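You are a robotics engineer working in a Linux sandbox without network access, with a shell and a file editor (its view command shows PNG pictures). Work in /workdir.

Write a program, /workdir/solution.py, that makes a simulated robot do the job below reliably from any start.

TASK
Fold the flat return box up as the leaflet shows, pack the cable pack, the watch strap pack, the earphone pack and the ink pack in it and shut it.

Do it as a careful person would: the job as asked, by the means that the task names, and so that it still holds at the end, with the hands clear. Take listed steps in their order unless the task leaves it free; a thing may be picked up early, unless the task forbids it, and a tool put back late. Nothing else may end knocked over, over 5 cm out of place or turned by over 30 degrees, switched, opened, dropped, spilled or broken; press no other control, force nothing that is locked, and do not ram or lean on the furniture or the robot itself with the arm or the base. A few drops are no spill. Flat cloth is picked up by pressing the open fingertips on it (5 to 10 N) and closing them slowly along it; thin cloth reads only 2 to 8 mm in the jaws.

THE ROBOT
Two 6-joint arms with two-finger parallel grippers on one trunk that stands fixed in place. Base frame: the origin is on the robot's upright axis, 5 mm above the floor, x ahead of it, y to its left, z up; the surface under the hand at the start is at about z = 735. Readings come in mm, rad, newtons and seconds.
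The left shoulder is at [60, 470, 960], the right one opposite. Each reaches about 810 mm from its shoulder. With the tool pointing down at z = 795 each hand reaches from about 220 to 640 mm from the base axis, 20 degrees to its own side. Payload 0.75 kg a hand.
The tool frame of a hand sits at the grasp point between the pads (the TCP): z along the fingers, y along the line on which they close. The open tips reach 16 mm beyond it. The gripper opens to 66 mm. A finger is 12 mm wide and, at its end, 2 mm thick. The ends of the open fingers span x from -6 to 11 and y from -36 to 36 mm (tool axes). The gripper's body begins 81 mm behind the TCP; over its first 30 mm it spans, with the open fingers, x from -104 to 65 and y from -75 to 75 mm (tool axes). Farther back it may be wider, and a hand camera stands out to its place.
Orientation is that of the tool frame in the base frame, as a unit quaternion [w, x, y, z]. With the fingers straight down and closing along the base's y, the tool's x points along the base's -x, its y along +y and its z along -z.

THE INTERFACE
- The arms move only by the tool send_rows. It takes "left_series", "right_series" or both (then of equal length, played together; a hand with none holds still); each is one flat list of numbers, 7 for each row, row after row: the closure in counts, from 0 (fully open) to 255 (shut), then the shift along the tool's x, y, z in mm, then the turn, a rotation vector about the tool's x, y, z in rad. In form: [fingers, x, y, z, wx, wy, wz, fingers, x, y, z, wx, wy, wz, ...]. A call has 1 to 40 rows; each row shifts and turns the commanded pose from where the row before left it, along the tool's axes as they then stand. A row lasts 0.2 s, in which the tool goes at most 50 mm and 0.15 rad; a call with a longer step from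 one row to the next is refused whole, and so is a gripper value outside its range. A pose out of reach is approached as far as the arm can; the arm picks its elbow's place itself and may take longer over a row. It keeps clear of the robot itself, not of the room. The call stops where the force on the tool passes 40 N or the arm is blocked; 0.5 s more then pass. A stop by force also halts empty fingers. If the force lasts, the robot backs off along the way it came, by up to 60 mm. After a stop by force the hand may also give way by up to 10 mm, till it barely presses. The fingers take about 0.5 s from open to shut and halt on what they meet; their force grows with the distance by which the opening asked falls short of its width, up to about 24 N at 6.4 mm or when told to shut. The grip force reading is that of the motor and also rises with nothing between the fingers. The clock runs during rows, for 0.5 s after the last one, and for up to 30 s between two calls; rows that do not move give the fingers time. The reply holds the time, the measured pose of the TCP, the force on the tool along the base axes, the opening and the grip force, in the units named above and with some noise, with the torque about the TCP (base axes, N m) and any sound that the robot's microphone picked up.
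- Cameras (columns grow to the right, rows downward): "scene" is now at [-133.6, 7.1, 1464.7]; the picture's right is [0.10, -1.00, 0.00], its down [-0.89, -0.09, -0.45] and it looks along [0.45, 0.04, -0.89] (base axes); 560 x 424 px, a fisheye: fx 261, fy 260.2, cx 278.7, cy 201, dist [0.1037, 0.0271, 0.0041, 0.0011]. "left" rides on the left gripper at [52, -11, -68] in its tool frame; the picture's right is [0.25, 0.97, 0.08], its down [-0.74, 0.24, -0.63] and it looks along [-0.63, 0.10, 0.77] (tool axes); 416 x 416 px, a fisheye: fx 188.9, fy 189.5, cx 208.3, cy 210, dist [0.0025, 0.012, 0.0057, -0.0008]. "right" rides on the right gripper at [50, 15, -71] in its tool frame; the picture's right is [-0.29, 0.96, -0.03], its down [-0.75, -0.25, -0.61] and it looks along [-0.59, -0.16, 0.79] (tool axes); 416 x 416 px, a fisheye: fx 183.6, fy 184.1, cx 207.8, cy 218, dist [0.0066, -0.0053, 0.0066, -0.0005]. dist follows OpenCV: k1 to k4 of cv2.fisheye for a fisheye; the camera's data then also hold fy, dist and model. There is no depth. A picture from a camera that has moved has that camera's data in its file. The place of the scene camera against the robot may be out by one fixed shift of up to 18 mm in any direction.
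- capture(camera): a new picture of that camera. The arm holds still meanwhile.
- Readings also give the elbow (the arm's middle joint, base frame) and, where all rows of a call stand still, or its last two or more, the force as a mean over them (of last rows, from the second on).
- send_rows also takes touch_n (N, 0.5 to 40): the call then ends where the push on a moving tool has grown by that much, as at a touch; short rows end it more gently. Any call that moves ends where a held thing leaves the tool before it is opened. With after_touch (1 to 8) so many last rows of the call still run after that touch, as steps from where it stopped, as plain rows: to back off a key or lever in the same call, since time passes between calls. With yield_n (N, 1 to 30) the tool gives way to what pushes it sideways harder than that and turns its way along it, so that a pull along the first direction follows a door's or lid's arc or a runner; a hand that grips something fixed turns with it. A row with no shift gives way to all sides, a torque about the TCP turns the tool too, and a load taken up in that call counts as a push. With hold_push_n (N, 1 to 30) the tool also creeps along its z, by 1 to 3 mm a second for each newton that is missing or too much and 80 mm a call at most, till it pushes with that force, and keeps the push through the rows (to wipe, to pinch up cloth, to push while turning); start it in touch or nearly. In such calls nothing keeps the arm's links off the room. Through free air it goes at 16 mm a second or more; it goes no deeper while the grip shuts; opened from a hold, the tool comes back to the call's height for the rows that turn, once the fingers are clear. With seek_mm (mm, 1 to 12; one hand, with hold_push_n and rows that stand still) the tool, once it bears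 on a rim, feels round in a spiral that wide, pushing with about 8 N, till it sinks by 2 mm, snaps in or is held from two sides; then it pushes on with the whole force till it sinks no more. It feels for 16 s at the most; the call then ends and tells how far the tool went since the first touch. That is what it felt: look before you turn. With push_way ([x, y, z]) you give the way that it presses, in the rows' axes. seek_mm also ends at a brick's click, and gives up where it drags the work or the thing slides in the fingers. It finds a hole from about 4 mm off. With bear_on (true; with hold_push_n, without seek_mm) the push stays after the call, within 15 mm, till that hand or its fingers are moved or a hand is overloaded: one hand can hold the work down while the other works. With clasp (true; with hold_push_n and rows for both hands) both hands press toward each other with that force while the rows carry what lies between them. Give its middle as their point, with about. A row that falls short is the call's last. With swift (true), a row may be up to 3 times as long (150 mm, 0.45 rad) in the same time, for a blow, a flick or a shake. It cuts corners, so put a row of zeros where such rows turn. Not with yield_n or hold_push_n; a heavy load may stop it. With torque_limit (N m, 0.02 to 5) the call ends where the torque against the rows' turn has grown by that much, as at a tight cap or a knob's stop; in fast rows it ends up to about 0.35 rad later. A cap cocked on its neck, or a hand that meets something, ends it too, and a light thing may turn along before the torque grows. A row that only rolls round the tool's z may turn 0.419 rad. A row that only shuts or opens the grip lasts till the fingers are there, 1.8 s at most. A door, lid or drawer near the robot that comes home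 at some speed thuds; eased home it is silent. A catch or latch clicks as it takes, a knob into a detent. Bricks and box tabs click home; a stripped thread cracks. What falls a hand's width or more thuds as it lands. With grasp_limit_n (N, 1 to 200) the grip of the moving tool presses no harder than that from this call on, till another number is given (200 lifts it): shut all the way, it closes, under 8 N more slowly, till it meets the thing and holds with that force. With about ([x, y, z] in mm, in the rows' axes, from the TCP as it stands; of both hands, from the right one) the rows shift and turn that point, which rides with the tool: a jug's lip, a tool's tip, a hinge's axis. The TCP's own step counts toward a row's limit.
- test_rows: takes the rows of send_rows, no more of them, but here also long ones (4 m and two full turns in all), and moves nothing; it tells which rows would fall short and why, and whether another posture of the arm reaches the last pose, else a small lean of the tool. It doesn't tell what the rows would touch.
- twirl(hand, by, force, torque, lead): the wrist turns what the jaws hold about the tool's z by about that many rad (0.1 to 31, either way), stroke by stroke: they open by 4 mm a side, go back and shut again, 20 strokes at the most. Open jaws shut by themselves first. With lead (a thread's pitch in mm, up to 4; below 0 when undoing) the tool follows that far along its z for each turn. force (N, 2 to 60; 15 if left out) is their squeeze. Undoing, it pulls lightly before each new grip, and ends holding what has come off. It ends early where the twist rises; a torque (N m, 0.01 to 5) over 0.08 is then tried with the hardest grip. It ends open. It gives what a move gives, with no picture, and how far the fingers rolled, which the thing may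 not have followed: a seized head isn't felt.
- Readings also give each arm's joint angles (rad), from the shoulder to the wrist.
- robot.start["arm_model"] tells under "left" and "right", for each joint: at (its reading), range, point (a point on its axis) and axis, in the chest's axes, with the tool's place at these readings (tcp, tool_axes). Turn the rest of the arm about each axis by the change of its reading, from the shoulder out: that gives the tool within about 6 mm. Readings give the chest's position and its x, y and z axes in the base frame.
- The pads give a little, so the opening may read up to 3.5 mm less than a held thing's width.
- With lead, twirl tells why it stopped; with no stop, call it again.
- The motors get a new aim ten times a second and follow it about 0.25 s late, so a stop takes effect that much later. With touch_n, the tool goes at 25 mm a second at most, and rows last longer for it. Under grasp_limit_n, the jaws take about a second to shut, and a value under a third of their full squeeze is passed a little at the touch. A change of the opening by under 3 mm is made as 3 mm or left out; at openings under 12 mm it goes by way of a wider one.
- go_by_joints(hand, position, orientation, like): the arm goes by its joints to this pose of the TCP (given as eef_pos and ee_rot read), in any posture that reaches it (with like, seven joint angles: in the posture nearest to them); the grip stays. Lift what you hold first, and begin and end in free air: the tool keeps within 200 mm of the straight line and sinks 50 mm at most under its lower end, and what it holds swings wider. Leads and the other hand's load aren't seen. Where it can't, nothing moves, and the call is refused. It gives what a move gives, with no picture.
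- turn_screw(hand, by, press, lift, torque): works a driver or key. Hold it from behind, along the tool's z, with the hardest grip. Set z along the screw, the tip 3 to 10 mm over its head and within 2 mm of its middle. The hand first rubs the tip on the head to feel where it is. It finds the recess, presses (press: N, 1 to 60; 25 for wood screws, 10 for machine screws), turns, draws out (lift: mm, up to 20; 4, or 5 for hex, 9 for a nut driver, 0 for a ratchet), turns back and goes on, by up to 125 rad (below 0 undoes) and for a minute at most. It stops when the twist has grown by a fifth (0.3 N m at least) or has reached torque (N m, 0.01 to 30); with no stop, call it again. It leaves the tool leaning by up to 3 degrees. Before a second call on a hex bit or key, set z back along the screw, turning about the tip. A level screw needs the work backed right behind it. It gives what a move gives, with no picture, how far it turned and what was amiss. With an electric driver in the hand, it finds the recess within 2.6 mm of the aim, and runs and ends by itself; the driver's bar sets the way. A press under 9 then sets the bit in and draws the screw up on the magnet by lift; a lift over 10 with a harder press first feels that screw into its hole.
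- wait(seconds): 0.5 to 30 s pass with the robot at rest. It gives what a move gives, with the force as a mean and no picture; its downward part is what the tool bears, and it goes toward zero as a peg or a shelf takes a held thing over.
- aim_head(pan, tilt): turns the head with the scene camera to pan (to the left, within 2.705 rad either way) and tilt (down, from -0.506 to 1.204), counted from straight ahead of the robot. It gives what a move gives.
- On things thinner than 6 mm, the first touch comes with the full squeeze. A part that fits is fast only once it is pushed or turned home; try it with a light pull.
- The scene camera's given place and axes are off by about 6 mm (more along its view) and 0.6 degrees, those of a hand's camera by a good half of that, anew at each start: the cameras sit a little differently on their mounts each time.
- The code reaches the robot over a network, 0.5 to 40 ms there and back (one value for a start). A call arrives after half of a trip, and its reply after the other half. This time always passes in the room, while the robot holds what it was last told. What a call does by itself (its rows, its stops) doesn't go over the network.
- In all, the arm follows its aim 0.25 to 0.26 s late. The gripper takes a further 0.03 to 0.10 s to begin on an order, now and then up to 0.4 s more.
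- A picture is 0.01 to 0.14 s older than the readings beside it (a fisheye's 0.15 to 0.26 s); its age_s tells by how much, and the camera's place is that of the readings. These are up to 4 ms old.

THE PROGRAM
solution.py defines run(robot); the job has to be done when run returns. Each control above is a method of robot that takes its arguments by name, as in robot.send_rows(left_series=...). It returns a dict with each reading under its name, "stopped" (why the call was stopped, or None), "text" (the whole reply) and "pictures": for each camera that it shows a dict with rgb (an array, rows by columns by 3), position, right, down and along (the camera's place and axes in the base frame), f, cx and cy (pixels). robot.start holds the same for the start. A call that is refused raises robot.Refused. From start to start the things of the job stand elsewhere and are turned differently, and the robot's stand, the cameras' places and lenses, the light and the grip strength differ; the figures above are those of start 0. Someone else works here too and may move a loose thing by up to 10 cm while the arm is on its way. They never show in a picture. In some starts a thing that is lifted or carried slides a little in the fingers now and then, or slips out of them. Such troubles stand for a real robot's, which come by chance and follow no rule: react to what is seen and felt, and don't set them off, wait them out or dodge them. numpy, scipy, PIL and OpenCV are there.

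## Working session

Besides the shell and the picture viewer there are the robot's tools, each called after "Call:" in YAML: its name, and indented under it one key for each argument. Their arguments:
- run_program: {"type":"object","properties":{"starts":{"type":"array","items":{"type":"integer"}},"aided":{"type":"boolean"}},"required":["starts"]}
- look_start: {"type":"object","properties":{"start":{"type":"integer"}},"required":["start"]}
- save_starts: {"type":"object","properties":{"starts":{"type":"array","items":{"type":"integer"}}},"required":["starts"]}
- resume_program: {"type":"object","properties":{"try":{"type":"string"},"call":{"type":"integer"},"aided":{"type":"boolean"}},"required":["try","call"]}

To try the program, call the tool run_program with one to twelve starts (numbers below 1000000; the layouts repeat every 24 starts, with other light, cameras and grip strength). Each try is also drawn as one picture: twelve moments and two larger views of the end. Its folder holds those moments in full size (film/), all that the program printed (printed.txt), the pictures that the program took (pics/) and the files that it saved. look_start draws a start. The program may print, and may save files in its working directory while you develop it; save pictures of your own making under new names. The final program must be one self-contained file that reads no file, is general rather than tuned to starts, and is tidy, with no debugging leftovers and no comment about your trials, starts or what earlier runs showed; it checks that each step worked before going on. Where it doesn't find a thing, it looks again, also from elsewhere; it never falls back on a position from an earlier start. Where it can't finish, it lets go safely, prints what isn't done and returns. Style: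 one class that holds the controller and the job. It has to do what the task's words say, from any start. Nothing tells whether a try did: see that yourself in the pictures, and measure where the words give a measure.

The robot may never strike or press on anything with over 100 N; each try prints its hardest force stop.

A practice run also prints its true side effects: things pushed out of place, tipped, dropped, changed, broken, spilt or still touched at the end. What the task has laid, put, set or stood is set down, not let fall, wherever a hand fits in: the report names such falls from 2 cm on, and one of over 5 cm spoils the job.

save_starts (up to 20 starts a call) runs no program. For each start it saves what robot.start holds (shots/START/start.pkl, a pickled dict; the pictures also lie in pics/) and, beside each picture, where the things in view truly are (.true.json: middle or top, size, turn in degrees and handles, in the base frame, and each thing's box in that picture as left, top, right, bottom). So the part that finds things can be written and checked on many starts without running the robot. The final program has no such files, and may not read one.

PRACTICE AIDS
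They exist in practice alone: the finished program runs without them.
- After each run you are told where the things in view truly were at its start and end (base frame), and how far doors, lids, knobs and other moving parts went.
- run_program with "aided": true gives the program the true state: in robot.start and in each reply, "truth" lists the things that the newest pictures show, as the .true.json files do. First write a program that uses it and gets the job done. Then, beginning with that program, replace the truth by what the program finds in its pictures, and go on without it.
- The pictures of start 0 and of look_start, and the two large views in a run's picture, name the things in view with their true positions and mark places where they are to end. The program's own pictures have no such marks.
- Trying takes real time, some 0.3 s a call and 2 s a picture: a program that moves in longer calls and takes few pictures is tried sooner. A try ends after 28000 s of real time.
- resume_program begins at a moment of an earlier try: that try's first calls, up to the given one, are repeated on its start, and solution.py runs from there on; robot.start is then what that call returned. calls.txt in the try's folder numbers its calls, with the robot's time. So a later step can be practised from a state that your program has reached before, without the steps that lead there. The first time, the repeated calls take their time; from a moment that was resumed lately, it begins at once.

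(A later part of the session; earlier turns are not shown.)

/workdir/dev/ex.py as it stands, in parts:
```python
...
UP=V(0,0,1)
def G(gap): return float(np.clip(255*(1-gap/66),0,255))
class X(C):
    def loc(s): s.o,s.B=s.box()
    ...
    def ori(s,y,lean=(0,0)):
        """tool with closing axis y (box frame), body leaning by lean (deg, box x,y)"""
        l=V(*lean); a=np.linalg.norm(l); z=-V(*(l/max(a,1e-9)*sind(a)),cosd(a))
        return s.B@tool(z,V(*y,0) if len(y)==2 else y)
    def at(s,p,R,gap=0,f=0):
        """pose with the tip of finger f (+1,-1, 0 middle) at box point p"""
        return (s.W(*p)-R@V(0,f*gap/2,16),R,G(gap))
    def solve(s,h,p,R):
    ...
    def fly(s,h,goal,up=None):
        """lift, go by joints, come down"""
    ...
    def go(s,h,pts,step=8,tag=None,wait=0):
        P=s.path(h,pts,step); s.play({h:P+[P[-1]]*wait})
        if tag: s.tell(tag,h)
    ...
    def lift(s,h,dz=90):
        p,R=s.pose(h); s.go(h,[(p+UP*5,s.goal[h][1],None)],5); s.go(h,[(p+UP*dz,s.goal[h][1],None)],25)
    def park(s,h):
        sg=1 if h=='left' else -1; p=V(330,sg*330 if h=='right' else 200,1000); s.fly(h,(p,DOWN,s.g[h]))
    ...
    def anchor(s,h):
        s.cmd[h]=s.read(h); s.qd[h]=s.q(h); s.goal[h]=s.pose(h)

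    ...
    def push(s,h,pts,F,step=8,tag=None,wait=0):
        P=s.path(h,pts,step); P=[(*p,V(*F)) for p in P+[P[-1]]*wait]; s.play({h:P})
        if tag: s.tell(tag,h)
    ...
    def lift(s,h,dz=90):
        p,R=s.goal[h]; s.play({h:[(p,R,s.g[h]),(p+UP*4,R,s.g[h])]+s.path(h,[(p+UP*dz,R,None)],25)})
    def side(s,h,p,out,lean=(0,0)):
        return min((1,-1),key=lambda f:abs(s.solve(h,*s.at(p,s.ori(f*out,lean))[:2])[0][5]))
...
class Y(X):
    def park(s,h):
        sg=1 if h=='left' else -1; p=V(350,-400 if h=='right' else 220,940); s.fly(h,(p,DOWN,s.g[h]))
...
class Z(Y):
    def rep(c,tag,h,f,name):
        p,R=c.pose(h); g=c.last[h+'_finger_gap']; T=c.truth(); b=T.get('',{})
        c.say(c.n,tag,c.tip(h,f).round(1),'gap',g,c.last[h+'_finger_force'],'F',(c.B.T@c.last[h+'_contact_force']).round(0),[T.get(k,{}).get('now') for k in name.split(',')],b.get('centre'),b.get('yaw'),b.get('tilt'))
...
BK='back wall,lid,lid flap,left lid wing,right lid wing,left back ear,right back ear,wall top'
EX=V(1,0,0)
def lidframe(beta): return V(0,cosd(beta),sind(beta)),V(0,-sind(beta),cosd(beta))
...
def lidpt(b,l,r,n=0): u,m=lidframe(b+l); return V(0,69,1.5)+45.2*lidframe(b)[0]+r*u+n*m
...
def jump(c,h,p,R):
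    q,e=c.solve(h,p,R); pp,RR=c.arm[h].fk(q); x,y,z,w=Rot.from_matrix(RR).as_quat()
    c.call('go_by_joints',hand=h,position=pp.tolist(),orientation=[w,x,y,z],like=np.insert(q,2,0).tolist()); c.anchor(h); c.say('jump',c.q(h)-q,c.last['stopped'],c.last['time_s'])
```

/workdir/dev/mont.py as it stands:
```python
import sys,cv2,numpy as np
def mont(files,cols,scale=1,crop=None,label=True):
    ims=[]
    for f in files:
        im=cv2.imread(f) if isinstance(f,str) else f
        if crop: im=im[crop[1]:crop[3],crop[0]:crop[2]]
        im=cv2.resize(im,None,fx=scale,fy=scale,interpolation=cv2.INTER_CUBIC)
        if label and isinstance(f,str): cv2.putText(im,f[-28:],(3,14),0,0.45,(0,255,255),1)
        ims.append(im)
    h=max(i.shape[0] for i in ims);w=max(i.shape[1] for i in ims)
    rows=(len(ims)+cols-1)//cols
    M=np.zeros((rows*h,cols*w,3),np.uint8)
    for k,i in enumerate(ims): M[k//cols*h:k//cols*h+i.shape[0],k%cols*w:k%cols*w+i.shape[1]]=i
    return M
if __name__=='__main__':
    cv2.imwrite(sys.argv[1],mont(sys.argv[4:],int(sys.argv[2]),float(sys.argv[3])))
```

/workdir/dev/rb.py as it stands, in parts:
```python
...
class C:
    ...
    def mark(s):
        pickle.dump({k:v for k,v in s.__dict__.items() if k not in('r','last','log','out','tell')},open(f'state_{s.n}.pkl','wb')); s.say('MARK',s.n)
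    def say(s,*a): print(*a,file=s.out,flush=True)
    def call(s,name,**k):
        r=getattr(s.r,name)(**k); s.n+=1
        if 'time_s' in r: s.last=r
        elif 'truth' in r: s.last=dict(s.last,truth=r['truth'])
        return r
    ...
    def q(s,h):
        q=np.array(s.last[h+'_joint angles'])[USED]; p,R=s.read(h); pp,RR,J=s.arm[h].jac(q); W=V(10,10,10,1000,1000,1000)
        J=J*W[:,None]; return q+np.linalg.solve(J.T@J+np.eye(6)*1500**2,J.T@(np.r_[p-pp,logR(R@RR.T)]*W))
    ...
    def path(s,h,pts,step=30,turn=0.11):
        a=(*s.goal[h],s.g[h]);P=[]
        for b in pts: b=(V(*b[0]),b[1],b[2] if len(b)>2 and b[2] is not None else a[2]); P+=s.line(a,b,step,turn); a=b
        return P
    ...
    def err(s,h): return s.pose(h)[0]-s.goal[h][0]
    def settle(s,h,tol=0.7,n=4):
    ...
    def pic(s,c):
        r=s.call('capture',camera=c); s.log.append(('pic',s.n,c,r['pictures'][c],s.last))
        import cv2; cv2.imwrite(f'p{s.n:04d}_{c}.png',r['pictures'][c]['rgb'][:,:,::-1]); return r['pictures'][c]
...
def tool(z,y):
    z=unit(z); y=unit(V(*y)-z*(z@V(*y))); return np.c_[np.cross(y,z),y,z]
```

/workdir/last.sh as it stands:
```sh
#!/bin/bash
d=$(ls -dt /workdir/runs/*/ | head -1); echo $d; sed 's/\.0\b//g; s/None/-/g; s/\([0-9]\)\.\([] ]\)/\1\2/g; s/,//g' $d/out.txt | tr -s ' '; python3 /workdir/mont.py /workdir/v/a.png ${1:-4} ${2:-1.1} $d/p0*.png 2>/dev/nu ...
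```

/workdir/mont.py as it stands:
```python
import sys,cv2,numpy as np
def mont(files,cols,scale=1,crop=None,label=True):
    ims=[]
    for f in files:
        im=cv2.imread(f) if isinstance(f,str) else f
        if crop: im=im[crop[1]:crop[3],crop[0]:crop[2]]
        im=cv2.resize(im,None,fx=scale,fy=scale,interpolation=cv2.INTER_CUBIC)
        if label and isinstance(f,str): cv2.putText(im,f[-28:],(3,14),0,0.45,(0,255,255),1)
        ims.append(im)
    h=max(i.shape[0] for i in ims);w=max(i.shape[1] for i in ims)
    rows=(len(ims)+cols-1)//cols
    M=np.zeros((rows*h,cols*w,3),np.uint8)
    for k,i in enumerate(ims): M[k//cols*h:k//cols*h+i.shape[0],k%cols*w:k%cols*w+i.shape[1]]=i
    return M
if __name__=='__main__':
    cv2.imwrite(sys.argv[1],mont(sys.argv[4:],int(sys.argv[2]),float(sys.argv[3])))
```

Call:
resume_program:
  try: "069_start4"
  call: 351
  aided: true

```text
start 4: the program crashed; ended at 775 s after 28 calls; force stops 0; side effects: flat box front is still touched; flat box lid is still touched; picture: runs/070_start4/film.png
truly, at the start (base frame, mm): flat return box middle [315.0, -120.0, 736.0], turned -89.0 degrees; cable pack middle [302.0, 94.0, 747.0], turned -144.0 degrees; flat return box inside top [317.0, -120.0, 737.0], turned -89.0 degrees; watch strap pack middle [304.0, 173.0, 747.0], turned -143.0 degrees; earphone pack middle [401.0, 96.0, 748.0], turned 105.0 degrees; ink pack middle [413.0, 186.0, 748.0], turned 105.0 degrees; flat return box back wall middle [407.0, -119.0, 736.0], turned to -0.0 degrees (shut 90.0, open 0.0); flat return box right side middle [317.0, -229.0, 736.0], turned to 0.0 degrees (shut 90.0, open 0.0); flat return box front wall middle [223.0, -121.0, 736.0], turned to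 -0.0 degrees (shut 90.0, open 0.0); flat return box left side middle [314.0, -11.0, 736.0], turned to 0.0 degrees (shut 90.0, open 0.0); flat return box wall top middle [198.0, -122.0, 736.0], turned to -0.0 degrees (shut 90.0, open 0.0); flat return box right back ear middle [408.0, -227.0, 736.0], turned to 0.0 degrees (shut 90.0, open 0.0); flat return box right front ear middle [223.0, -230.0, 736.0], turned to -0.0 degrees (shut 90.0, open 0.0); flat return box left back ear middle [405.0, -10.0, 736.0], turned to 0.0 degrees (shut 90.0, open 0.0); flat return box inner wall middle [172.0, -122.0, 736.0], turned to 0.0 degrees (shut 90.0, open 0.0); flat return box left front ear middle [219.0, -12.0, 736.0], turned to -0.0 degrees (shut 90.0, open 0.0)
truly, at the end (base frame, mm): flat return box middle [321.0, -142.0, 736.0], turned -170.0 degrees; cable pack middle [302.0, 94.0, 747.0], turned -144.0 degrees; flat return box inside top [321.0, -144.0, 737.0], turned -170.0 degrees; watch strap pack middle [304.0, 173.0, 747.0], turned -143.0 degrees; ink pack middle [413.0, 186.0, 748.0], turned 105.0 degrees; flat return box wall top middle [309.0, -77.0, 782.0], turned to 76.7 degrees (shut 90.0, open 0.0); flat return box lid flap middle [320.0, -141.0, 872.0], turned to 103.9 degrees (shut 90.0, open 0.0); flat return box front wall middle [309.0, -74.0, 759.0], turned to 89.5 degrees (shut 90.0, open 0.0); flat return box inner wall middle [310.0, -81.0, 760.0], turned to 102.2 degrees (shut 90.0, open 0.0); flat return box lid middle [329.0, -188.0, 832.0], turned to 51.1 degrees (shut 90.0, open 0.0); flat return box right front ear middle [252.0, -87.0, 759.0], turned to 89.6 degrees (shut 90.0, open 0.0); flat return box right lid wing middle [244.0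, -187.0, 825.0], turned to 86.3 degrees (shut 90.0, open 0.0); flat return box left lid wing middle [408.0, -158.0, 825.0], turned to 86.2 degrees (shut 90.0, open 0.0); flat return box right side middle [235.0, -157.0, 759.0], turned to 88.6 degrees (shut 90.0, open 0.0); flat return box left side middle [406.0, -127.0, 759.0], turned to 88.8 degrees (shut 90.0, open 0.0); flat return box back wall middle [334.0, -217.0, 758.0], turned to 72.9 degrees (shut 90.0, open 0.0)
truly, parts that move: flat return box back wall turns from 90 (shut) to 0 (open) degrees: -0 at the start, -0 to 72.9 on the way, 72.9 at the end; flat return box right side turns from 90 (shut) to 0 (open) degrees: 0 at the start, 0 to 88.8 on the way, 88.6 at the end; flat return box front wall turns from 90 (shut) to 0 (open) degrees: -0 at the start, -0 to 89.6 on the way, 89.5 at the end; flat return box left side turns from 90 (shut) to 0 (open) degrees: 0 at the start, 0 to 89 on the way, 88.8 at the end; flat return box wall top turns from 90 (shut) to 0 (open) degrees: -0 at the start, -0 to 76.7 on the way, 76.7 at the end; flat return box right back ear turns from 90 (shut) to 0 (open) degrees: 0 at the start, 0 to 113.9 on the way, 90 at the end; flat return box right front ear turns from 90 (shut) to 0 (open) degrees: -0 at the start, -0 to 89.6 on the way, 89.6 at the end; flat return box left back ear turns from 90 (shut) to 0 (open) degrees: 0 at the start, 0 to 113.4 on the way, 89.9 at the end
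Traceback (most recent call last):
  File "solution.py", line 9, in run
    shut(c,h)
    ~~~~^^^^^
  File "/workdir/dev/ex.py", line 344, in shut
    c.go(h,[P(*a) for a in A],6); c.pic('scene'); c.rep(A[-1],h,0,BK); c.mark()
    ~~~~^^^^^^^^^^^^^^^^^^^^^^^^
  File "/workdir/dev/ex.py", line 34, in go
    P=s.path(h,pts,step); s.play({h:P+[P[-1]]*wait})
                          ~~~~~~^^^^^^^^^^^^^^^^^^^^
  File "/workdir/dev/rb.py", line 54, in play
    for h in paths: assert np.linalg.norm(s.err(h))<30,(h,s.err(h),s.q(h),s.qd[h])
                           ^^^^^^^^^^^^^^^^^^^^^^^^^^^
AssertionError: ('right', array([  8.75, -59.95,  40.24]), array([ 1.01,  0.53,  1.49, -0.33,  1.55,  0.88]), array([ 1.06,  0.65,  1.37, -0.23,  1.43,  0.91]))
```

```bash
cd /workdir && ./last.sh 4 0.7
```

```text
/workdir/runs/070_start4/
jump [ 0 0.03 0.02 -0 -0.01 0 ] - 693.6
357 at [ -0.2 217.4 153 ] gap 40.9 0.1 F [-0 0 2] [38.6 0.1 69.6 - - 88.8 89 76.7] [322 -139 736] -171 0
358 (110 14) [ -0 183 127.1] gap 40.9 0.1 F [1 3 5] [42.6 1 109.5 - - 88.8 89 76.7] [322 -139 736] -171 0
 >> stopped in row 7 (right hand): the held thing left the tool; the commanded pose is now the measured one
 >> left hand out of reach approached as far as the arm can: row 1 (row 1: the arm would meet the robot's body; short by 7 mm and 0.017 rad)
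360 (160 0) [ -1.9 181.5 105.6] gap 10.6 2.9 F [0 0 0] [39.2 0.8 158.2 - - 88.8 89 76.7] [323 -140 736] -171 0
362 shut [ -2.1 186.8 99.2] gap 4.5 32.7 F [ 4 6 10] [34.9 5.5 172 - - 88.8 89 76.7] [323 -140 736] -171 0
MARK 362
365 (88 0) [ -0.7 74.6 147 ] gap 4.5 32.6 F [3 2 5] [58.1 32.3 172 89.5 90.8 88.8 89 76.7] [319 -125 736] -171 0
366 (90 45) [ -3.6 1.4 124.8] gap 6.4 32.8 F [ 4 10 22] [63.3 62.8 172 89.7 90 96.3 96.9 76.7] [320 -117 736] -171 0
MARK 367
368 back [ 1.1 117 135.6] gap 4.5 32.9 F [-5 -2 0] [37.8 42.8 172 86.2 86.3 89.9 90 76.7] [317 -138 736] -171 0
370 out [ 3.7 113.1 218.7] gap 34.7 0.1 F [-0 0 -2] [42 33.4 104.1 86.2 86.3 89.9 90 -] [318 -141 736] -171 0
MARK 370
MARK 373
 >> right hand out of reach approached as far as the arm can: row 26 (row 26: the arm would meet the other arm; short by 5 mm and 0 rad)
376 (90 42 30) [ 0.7 31 138 ] gap 0 26 F [ 3 4 -0] [- 51.1 103.9 86.2 86.3 - - 76.7] [321 -142 736] -170 0
MARK 376
 >> right hand out of reach approached as far as the arm can: row 1 (row 1: the arm would meet the other arm; short by 7 mm and 0.017 rad)
```

```bash
cd /workdir && cat >> dev/ex.py <<'EOF'
def shut(c,h,b0=39):
    f=np.sign((c.B.T@c.goal[h][1][:,0])@EX)*np.sign(tool(-UP,V(0,-1,0))[0,0])
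    def P(b,l,t=None,g=4.5,fw=0,up=0):
        u,n=lidframe(b+l if t is None else 90+t)
        return (*c.at(lidpt(b,l,101,-1.5)+V(0,-fw,up),c.B@tool(-u,f*n),g,-f)[:2],G(g if g>5 else 0))
    for A in([P(b0+5,0,fw=3,up=3),P(65,0,fw=8,up=6),P(90,0,fw=12,up=6)],[P(90,15,fw=14,up=6),P(90,30,fw=16,up=6),P(90,45,fw=18,up=5)],[P(90,57,fw=20,up=4)],
             [P(90,57,57,25,20,2),P(90,58,45,45,21),P(90,61,30,60,23),P(90,65,15,66,25)],[P(90,78,8,66,28)],[P(90,86,4,66,30)],[P(90,91,0,66,31)]):
        c.go(h,A,6); c.pic('scene'); c.rep('',h,-f,BK); c.mark()
    for F in(8,16,25): c.push(h,[A[-1]],-UP*F,wait=1); c.rep(F,h,-f,BK)
    c.call('wait',seconds=8); c.mark(); c.lift(h,120); c.pic('scene'); c.rep('off',h,0,BK)
EOF
cat > solution.py <<'EOF'
import sys; sys.path.insert(0,'/workdir/dev')
from ex import *
def run(robot):
    c=Z(robot,state=('070_start4',362)); h='right'; L='left'; c.tell=lambda *a:0; c.pic('scene'); c.loc()
    c.anchor(L); c.lift(L); c.park(L); c.say(c.err(L))
    shut(c,h)
EOF
```

```text
(no output)
```

Call:
resume_program:
  try: "070_start4"
  call: 362
  aided: true

```text
start 4: the program crashed; ended at 721 s after 2 calls; force stops 0; side effects: flat box is still touched; flat box lid is still touched; flat box flap is still touched; flat box inner is still touched; picture: runs/071_start4/film.png
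truly, at the start (base frame, mm): flat return box middle [315.0, -120.0, 736.0], turned -89.0 degrees; cable pack middle [302.0, 94.0, 747.0], turned -144.0 degrees; flat return box inside top [317.0, -120.0, 737.0], turned -89.0 degrees; watch strap pack middle [304.0, 173.0, 747.0], turned -143.0 degrees; earphone pack middle [401.0, 96.0, 748.0], turned 105.0 degrees; ink pack middle [413.0, 186.0, 748.0], turned 105.0 degrees; flat return box back wall middle [407.0, -119.0, 736.0], turned to -0.0 degrees (shut 90.0, open 0.0); flat return box right side middle [317.0, -229.0, 736.0], turned to 0.0 degrees (shut 90.0, open 0.0); flat return box front wall middle [223.0, -121.0, 736.0], turned to -0.0 degrees (shut 90.0, open 0.0); flat return box left side middle [314.0, -11.0, 736.0], turned to 0.0 degrees (shut 90.0, open 0.0); flat return box wall top middle [198.0, -122.0, 736.0], turned to -0.0 degrees (shut 90.0, open 0.0); flat return box right back ear middle [408.0, -227.0, 736.0], turned to 0.0 degrees (shut 90.0, open 0.0); flat return box right front ear middle [223.0, -230.0, 736.0], turned to -0.0 degrees (shut 90.0, open 0.0); flat return box left back ear middle [405.0, -10.0, 736.0], turned to 0.0 degrees (shut 90.0, open 0.0); flat return box inner wall middle [172.0, -122.0, 736.0], turned to 0.0 degrees (shut 90.0, open 0.0); flat return box left front ear middle [219.0, -12.0, 736.0], turned to -0.0 degrees (shut 90.0, open 0.0)
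truly, at the end (base frame, mm): flat return box middle [323.0, -140.0, 736.0], turned -171.0 degrees; cable pack middle [302.0, 94.0, 747.0], turned -144.0 degrees; flat return box inside top [323.0, -141.0, 737.0], turned -171.0 degrees; watch strap pack middle [304.0, 173.0, 747.0], turned -143.0 degrees; earphone pack middle [401.0, 96.0, 748.0], turned 105.0 degrees; ink pack middle [413.0, 186.0, 748.0], turned 105.0 degrees; flat return box lid flap middle [351.0, -322.0, 841.0], turned to 158.2 degrees (shut 90.0, open 0.0); flat return box inner wall middle [313.0, -78.0, 760.0], turned to 102.2 degrees (shut 90.0, open 0.0); flat return box lid middle [346.0, -291.0, 806.0], turned to 0.8 degrees (shut 90.0, open 0.0); flat return box front wall middle [312.0, -71.0, 759.0], turned to 89.6 degrees (shut 90.0, open 0.0); flat return box wall top middle [312.0, -75.0, 782.0], turned to 76.7 degrees (shut 90.0, open 0.0); flat return box right front ear middle [255.0, -84.0, 759.0], turned to 89.6 degrees (shut 90.0, open 0.0); flat return box right side middle [237.0, -153.0, 759.0], turned to 88.7 degrees (shut 90.0, open 0.0); flat return box left side middle [409.0, -126.0, 759.0], turned to 88.8 degrees (shut 90.0, open 0.0); flat return box back wall middle [336.0, -225.0, 750.0], turned to 39.2 degrees (shut 90.0, open 0.0); flat return box right back ear middle [272.0, -215.0, 759.0], turned to 89.0 degrees (shut 90.0, open 0.0)
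truly, parts that move: flat return box back wall turns from 90 (shut) to 0 (open) degrees: -0 at the start, -0 to 42.6 on the way, 39.2 at the end; flat return box right side turns from 90 (shut) to 0 (open) degrees: 0 at the start, 0 to 88.8 on the way, 88.7 at the end; flat return box front wall turns from 90 (shut) to 0 (open) degrees: -0 at the start, -0 to 89.6 on the way, 89.6 at the end; flat return box left side turns from 90 (shut) to 0 (open) degrees: 0 at the start, 0 to 88.8 on the way, 88.8 at the end; flat return box wall top turns from 90 (shut) to 0 (open) degrees: -0 at the start, -0 to 76.7 on the way, 76.7 at the end; flat return box right back ear turns from 90 (shut) to 0 (open) degrees: 0 at the start, 0 to 89 on the way, 89 at the end; flat return box right front ear turns from 90 (shut) to 0 (open) degrees: -0 at the start, -0 to 89.6 on the way, 89.6 at the end; flat return box left back ear turns from 90 (shut) to 0 (open) degrees: 0 at the start, 0 to 88.8 on the way, 88.8 at the end
Traceback (most recent call last):
  File "solution.py", line 5, in run
    c.anchor(L); c.lift(L); c.park(L); c.say(c.err(L))
                 ~~~~~~^^^
  File "/workdir/dev/ex.py", line 81, in lift
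    p,R=s.goal[h]; s.play({h:[(p,R,s.g[h]),(p+UP*4,R,s.g[h])]+s.path(h,[(p+UP*dz,R,None)],25)})
                   ~~~~~~^^^^^^^^^^^^^^^^^^^^^^^^^^^^^^^^^^^^^^^^^^^^^^^^^^^^^^^^^^^^^^^^^^^^^^
  File "/workdir/dev/rb.py", line 54, in play
    for h in paths: assert np.linalg.norm(s.err(h))<30,(h,s.err(h),s.q(h),s.qd[h])
                           ^^^^^^^^^^^^^^^^^^^^^^^^^^^
AssertionError: ('left', array([  0.01,  -0.04, -90.04]), array([ 1.17,  1.01,  1.08, -0.02,  0.45, -1.54]), array([ 1.17,  0.85,  1.08, -0.02,  0.61, -1.54]))
```

```bash
cd /workdir && ./last.sh 4 0.7
```

```text
/workdir/runs/071_start4/
 >> left hand out of reach approached as far as the arm can: row 1 (row 1: the arm would meet the robot's body; short by 18 mm and 0.017 rad)
```

```bash
cd /workdir && sed -i 's/c.anchor(L); c.lift(L);/c.n+=2; p,R=c.goal[L]; c.play({L:[(p+V(22,0,8),R,255)]}); c.lift(L);/' solution.py
```

```text
(no output)
```

Call:
resume_program:
  try: "070_start4"
  call: 364
  aided: true

```text
start 4: the program crashed; ended at 745 s after 10 calls; force stops 0; side effects: flat box lid is still touched; flat box flap is still touched; picture: runs/072_start4/film.png
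truly, at the start (base frame, mm): flat return box middle [315.0, -120.0, 736.0], turned -89.0 degrees; cable pack middle [302.0, 94.0, 747.0], turned -144.0 degrees; flat return box inside top [317.0, -120.0, 737.0], turned -89.0 degrees; watch strap pack middle [304.0, 173.0, 747.0], turned -143.0 degrees; earphone pack middle [401.0, 96.0, 748.0], turned 105.0 degrees; ink pack middle [413.0, 186.0, 748.0], turned 105.0 degrees; flat return box back wall middle [407.0, -119.0, 736.0], turned to -0.0 degrees (shut 90.0, open 0.0); flat return box right side middle [317.0, -229.0, 736.0], turned to 0.0 degrees (shut 90.0, open 0.0); flat return box front wall middle [223.0, -121.0, 736.0], turned to -0.0 degrees (shut 90.0, open 0.0); flat return box left side middle [314.0, -11.0, 736.0], turned to 0.0 degrees (shut 90.0, open 0.0); flat return box wall top middle [198.0, -122.0, 736.0], turned to -0.0 degrees (shut 90.0, open 0.0); flat return box right back ear middle [408.0, -227.0, 736.0], turned to 0.0 degrees (shut 90.0, open 0.0); flat return box right front ear middle [223.0, -230.0, 736.0], turned to -0.0 degrees (shut 90.0, open 0.0); flat return box left back ear middle [405.0, -10.0, 736.0], turned to 0.0 degrees (shut 90.0, open 0.0); flat return box inner wall middle [172.0, -122.0, 736.0], turned to 0.0 degrees (shut 90.0, open 0.0); flat return box left front ear middle [219.0, -12.0, 736.0], turned to -0.0 degrees (shut 90.0, open 0.0)
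truly, at the end (base frame, mm): flat return box middle [320.0, -131.0, 736.0], turned -171.0 degrees; cable pack middle [302.0, 94.0, 747.0], turned -144.0 degrees; flat return box inside top [320.0, -133.0, 738.0], turned -171.0 degrees; watch strap pack middle [304.0, 173.0, 747.0], turned -143.0 degrees; earphone pack middle [401.0, 96.0, 748.0], turned 105.0 degrees; ink pack middle [413.0, 186.0, 748.0], turned 105.0 degrees; flat return box lid flap middle [316.0, -105.0, 837.0], turned to 172.0 degrees (shut 90.0, open 0.0); flat return box lid middle [322.0, -145.0, 815.0], turned to 57.5 degrees (shut 90.0, open 0.0); flat return box wall top middle [310.0, -66.0, 782.0], turned to 76.7 degrees (shut 90.0, open 0.0); flat return box inner wall middle [310.0, -70.0, 760.0], turned to 102.2 degrees (shut 90.0, open 0.0); flat return box front wall middle [309.0, -63.0, 759.0], turned to 89.5 degrees (shut 90.0, open 0.0); flat return box left lid wing middle [401.0, -121.0, 802.0], turned to 89.5 degrees (shut 90.0, open 0.0); flat return box right lid wing middle [239.0, -146.0, 802.0], turned to 90.8 degrees (shut 90.0, open 0.0); flat return box left front ear middle [367.0, -57.0, 759.0], turned to 89.6 degrees (shut 90.0, open 0.0); flat return box left side middle [406.0, -118.0, 759.0], turned to 88.7 degrees (shut 90.0, open 0.0); flat return box right side middle [234.0, -144.0, 759.0], turned to 88.7 degrees (shut 90.0, open 0.0)
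truly, parts that move: flat return box back wall turns from 90 (shut) to 0 (open) degrees: -0 at the start, -0 to 79.4 on the way, 79.4 at the end; flat return box right side turns from 90 (shut) to 0 (open) degrees: 0 at the start, 0 to 88.7 on the way, 88.7 at the end; flat return box front wall turns from 90 (shut) to 0 (open) degrees: -0 at the start, -0 to 89.6 on the way, 89.5 at the end; flat return box left side turns from 90 (shut) to 0 (open) degrees: 0 at the start, 0 to 88.8 on the way, 88.7 at the end; flat return box wall top turns from 90 (shut) to 0 (open) degrees: -0 at the start, -0 to 76.7 on the way, 76.7 at the end; flat return box right back ear turns from 90 (shut) to 0 (open) degrees: 0 at the start, 0 to 89 on the way, 89 at the end; flat return box right front ear turns from 90 (shut) to 0 (open) degrees: -0 at the start, -0 to 89.6 on the way, 89.6 at the end; flat return box left back ear turns from 90 (shut) to 0 (open) degrees: 0 at the start, 0 to 88.8 on the way, 88.8 at the end
Traceback (most recent call last):
  File "solution.py", line 6, in run
    shut(c,h)
    ~~~~^^^^^
  File "/workdir/dev/ex.py", line 357, in shut
    c.go(h,A,6); c.pic('scene'); c.rep('',h,-f,BK); c.mark()
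    ~~~~^^^^^^^
  File "/workdir/dev/ex.py", line 34, in go
    P=s.path(h,pts,step); s.play({h:P+[P[-1]]*wait})
                          ~~~~~~^^^^^^^^^^^^^^^^^^^^
  File "/workdir/dev/rb.py", line 40, in play
    n=max(len(p) for p in paths.values()); rows={h:s.rows(h,p+[p[-1]]*(n-len(p))) for h,p in paths.items()}
                                                   ~~~~~~^^^^^^^^^^^^^^^^^^^^^^^^
  File "/workdir/dev/ex.py", line 61, in rows
    assert e<5,('unreachable',h,p,round(e,1),q)
           ^^^
AssertionError: ('unreachable', 'right', array([314.4 , -85.56, 837.7 ]), np.float64(10.3), array([ 1.17,  1.22,  0.52, -0.6 ,  2.22,  0.81]))
```

```bash
cd /workdir && ./last.sh 4 0.7
```

```text
/workdir/runs/072_start4/
[-3.1 1.08 0.45]
370 [ 1 59.9 152.9] gap 4.5 33.3 F [2 2 2] [79.4 12.4 172 89.5 90.8 88.8 89 76.7] [318 -126 736] -171 0
MARK 370
372 [ 1.3 -16.8 121.5] gap 4.5 33.1 F [2 4 1] [- 45.6 172 89.5 90.8 - - 76.7] [318 -133 737] -171 0
MARK 372
374 [ -0.4 -32.1 103.4] gap 4.5 32.5 F [4 8 1] [- 57.5 172 89.5 90.8 - - 76.7] [320 -131 736] -171 0
MARK 374
```

```bash
cd /workdir && cat >> dev/ex.py <<'EOF'
def shut(c,h,b0=42,l0=33):
    f=c.side(h,(0,70,40),V(0,1,0),(0,35))
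    def P(b,t,g,n=0): u,m=lidframe(b); return c.at(V(0,69,1.5)+38*u-(1.5+n)*m,c.ori((0,f),(0,t)),g,f)
    def Q(l,g=66): 
        A=V(0,70.5,39.5); r=np.linspace(0,80,161); D=np.array([lidpt(90,l,x,-1.5)-A for x in r]); d=D[np.argmin(abs(np.linalg.norm(D,axis=1)-g))]
        return P(90,np.degrees(np.arctan2(d[2],-d[1])),g,-2)
    c.fly(h,P(b0,56,0,22),200); c.settle(h,1.5,1)
    for A in([P(b0,56,0,4),P(60,56,0,4),P(75,56,0,2),P(90,56,0,0)],[Q(l0+3,20),Q(l0+5,45),Q(l0+5)],[Q(55)],[Q(70)],[Q(80)],[Q(91)]):
        c.go(h,A,6); c.pic('scene'); c.rep('',h,f,BK); c.mark()
    for F in(8,16): c.push(h,[A[-1]],-UP*F,wait=1); c.rep(F,h,-f,BK)
    c.call('wait',seconds=8); c.mark(); c.lift(h,120); c.pic('scene'); c.rep('off',h,0,BK)
EOF
cat > solution.py <<'EOF'
import sys; sys.path.insert(0,'/workdir/dev')
from ex import *
def run(robot):
    c=Z(robot,state=('070_start4',370)); h='right'; L='left'; c.n+=2; c.tell=lambda *a:0; c.pic('scene'); c.loc()
    l=V(-20,-52); R=min((c.ori(l,l),c.ori(-l,l)),key=lambda R:R[0,0]); c.say(c.solve(L,*c.at((0,-73,38),R)[:2]))
    p=c.at((0,-85,38),R)[0]; jump(c,L,p+UP*60,R); c.go(L,[c.at((0,-85,38),R),c.at((0,-72,38),R)]); c.say(c.q(L)); c.mark()
    shut(c,h)
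EOF
```

```text
(no output)
```

Call:
resume_program:
  try: "070_start4"
  call: 372
  aided: true

```text
start 4: the program ran to its end; ended at 787 s after 22 calls; force stops 0; side effects: flat box is still touched; picture: runs/073_start4/film.png
truly, at the start (base frame, mm): flat return box middle [315.0, -120.0, 736.0], turned -89.0 degrees; cable pack middle [302.0, 94.0, 747.0], turned -144.0 degrees; flat return box inside top [317.0, -120.0, 737.0], turned -89.0 degrees; watch strap pack middle [304.0, 173.0, 747.0], turned -143.0 degrees; earphone pack middle [401.0, 96.0, 748.0], turned 105.0 degrees; ink pack middle [413.0, 186.0, 748.0], turned 105.0 degrees; flat return box back wall middle [407.0, -119.0, 736.0], turned to -0.0 degrees (shut 90.0, open 0.0); flat return box right side middle [317.0, -229.0, 736.0], turned to 0.0 degrees (shut 90.0, open 0.0); flat return box front wall middle [223.0, -121.0, 736.0], turned to -0.0 degrees (shut 90.0, open 0.0); flat return box left side middle [314.0, -11.0, 736.0], turned to 0.0 degrees (shut 90.0, open 0.0); flat return box wall top middle [198.0, -122.0, 736.0], turned to -0.0 degrees (shut 90.0, open 0.0); flat return box right back ear middle [408.0, -227.0, 736.0], turned to 0.0 degrees (shut 90.0, open 0.0); flat return box right front ear middle [223.0, -230.0, 736.0], turned to -0.0 degrees (shut 90.0, open 0.0); flat return box left back ear middle [405.0, -10.0, 736.0], turned to 0.0 degrees (shut 90.0, open 0.0); flat return box inner wall middle [172.0, -122.0, 736.0], turned to 0.0 degrees (shut 90.0, open 0.0); flat return box left front ear middle [219.0, -12.0, 736.0], turned to -0.0 degrees (shut 90.0, open 0.0)
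truly, at the end (base frame, mm): flat return box middle [309.0, -91.0, 779.0], turned -171.0 degrees; cable pack middle [300.0, 97.0, 747.0], turned -147.0 degrees; flat return box inside top [309.0, -93.0, 779.0], turned -171.0 degrees; watch strap pack middle [304.0, 173.0, 747.0], turned -143.0 degrees; earphone pack middle [401.0, 96.0, 748.0], turned 105.0 degrees; ink pack middle [412.0, 186.0, 748.0], turned 105.0 degrees; flat return box inner wall middle [303.0, -57.0, 836.0], turned to 102.2 degrees (shut 90.0, open 0.0); flat return box front wall middle [302.0, -51.0, 839.0], turned to 89.5 degrees (shut 90.0, open 0.0); flat return box left front ear middle [361.0, -44.0, 838.0], turned to 89.6 degrees (shut 90.0, open 0.0); flat return box wall top middle [305.0, -67.0, 856.0], turned to 76.7 degrees (shut 90.0, open 0.0); flat return box right front ear middle [245.0, -62.0, 838.0], turned to 89.6 degrees (shut 90.0, open 0.0); flat return box left side middle [397.0, -91.0, 797.0], turned to 88.7 degrees (shut 90.0, open 0.0); flat return box right side middle [225.0, -118.0, 797.0], turned to 88.6 degrees (shut 90.0, open 0.0); flat return box left back ear middle [380.0, -147.0, 757.0], turned to 89.0 degrees (shut 90.0, open 0.0); flat return box back wall middle [321.0, -167.0, 736.0], turned to 36.5 degrees (shut 90.0, open 0.0); flat return box right back ear middle [258.0, -166.0, 757.0], turned to 89.2 degrees (shut 90.0, open 0.0)
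truly, parts that move: flat return box back wall turns from 90 (shut) to 0 (open) degrees: -0 at the start, -0 to 67.4 on the way, 36.5 at the end; flat return box right side turns from 90 (shut) to 0 (open) degrees: 0 at the start, 0 to 88.7 on the way, 88.6 at the end; flat return box front wall turns from 90 (shut) to 0 (open) degrees: -0 at the start, -0 to 89.6 on the way, 89.5 at the end; flat return box left side turns from 90 (shut) to 0 (open) degrees: 0 at the start, 0 to 88.8 on the way, 88.7 at the end; flat return box wall top turns from 90 (shut) to 0 (open) degrees: -0 at the start, -0 to 76.7 on the way, 76.7 at the end; flat return box right back ear turns from 90 (shut) to 0 (open) degrees: 0 at the start, 0 to 113.9 on the way, 89.2 at the end; flat return box right front ear turns from 90 (shut) to 0 (open) degrees: -0 at the start, -0 to 89.6 on the way, 89.6 at the end; flat return box left back ear turns from 90 (shut) to 0 (open) degrees: 0 at the start, 0 to 113.4 on the way, 89 at the end
```

```bash
cd /workdir && ./last.sh 4 0.7
```

```text
/workdir/runs/073_start4/
(array([ 0.92 0.83 1.59 1.6 0.67 -0.6 ]) np.float64(0.015975234298783236))
jump [-0 0.01 0.02 -0.01 0 0.01] - 756.1
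[ 0.91 0.85 1.58 1.59 0.65 -0.6 ]
MARK 375
379 [-0.6 71.3 39.8] gap 0 25.5 F [ 1 0 -2] [32.7 22.1 105.9 86.2 86.3 89.1 89.2 -] [307 -99 784] -170 39
MARK 379
381 [ 1.1 68.4 38.1] gap 65.8 0 F [-3 -1 -3] [32.9 19.7 - - - 89 89.2 76.7] [308 -92 783] -171 39
MARK 381
383 [ 0.7 67.4 37.4] gap 65.8 0.1 F [ 0 -0 -3] [35.5 22.9 - - - 89 89.2 76.7] [309 -91 780] -171 38
MARK 383
385 [ 1.8 67.6 37.7] gap 65.8 0 F [ 0 0 -3] [35.7 22.9 - - - 89 89.2 76.7] [309 -91 780] -171 38
MARK 385
387 [ 1.9 69.4 37.8] gap 65.8 0.1 F [ 3 2 -0] [35.9 22.9 - - - 89 89.2 76.7] [309 -91 780] -171 38
MARK 387
389 [ 2.9 70.5 37.5] gap 65.8 0.1 F [3 1 1] [36.1 22.9 - - - 89 89.2 76.7] [309 -91 779] -171 38
MARK 389
390 8 [ 4.6 7.9 38.8] gap 65.8 0.1 F [3 2 1] [36.2 22.9 - - - 89 89.2 76.7] [309 -91 779] -171 38
391 16 [ 5.8 9 34.7] gap 65.8 0 F [-0 0 2] [36.2 22.9 - - - 89 89.2 76.7] [309 -91 779] -171 38
MARK 392
394 off [ 0.4 35.5 157.6] gap 65.8 0.1 F [ 1 0 -3] [36.5 - - - - 89 89.2 76.7] [309 -91 779] -171 38
```

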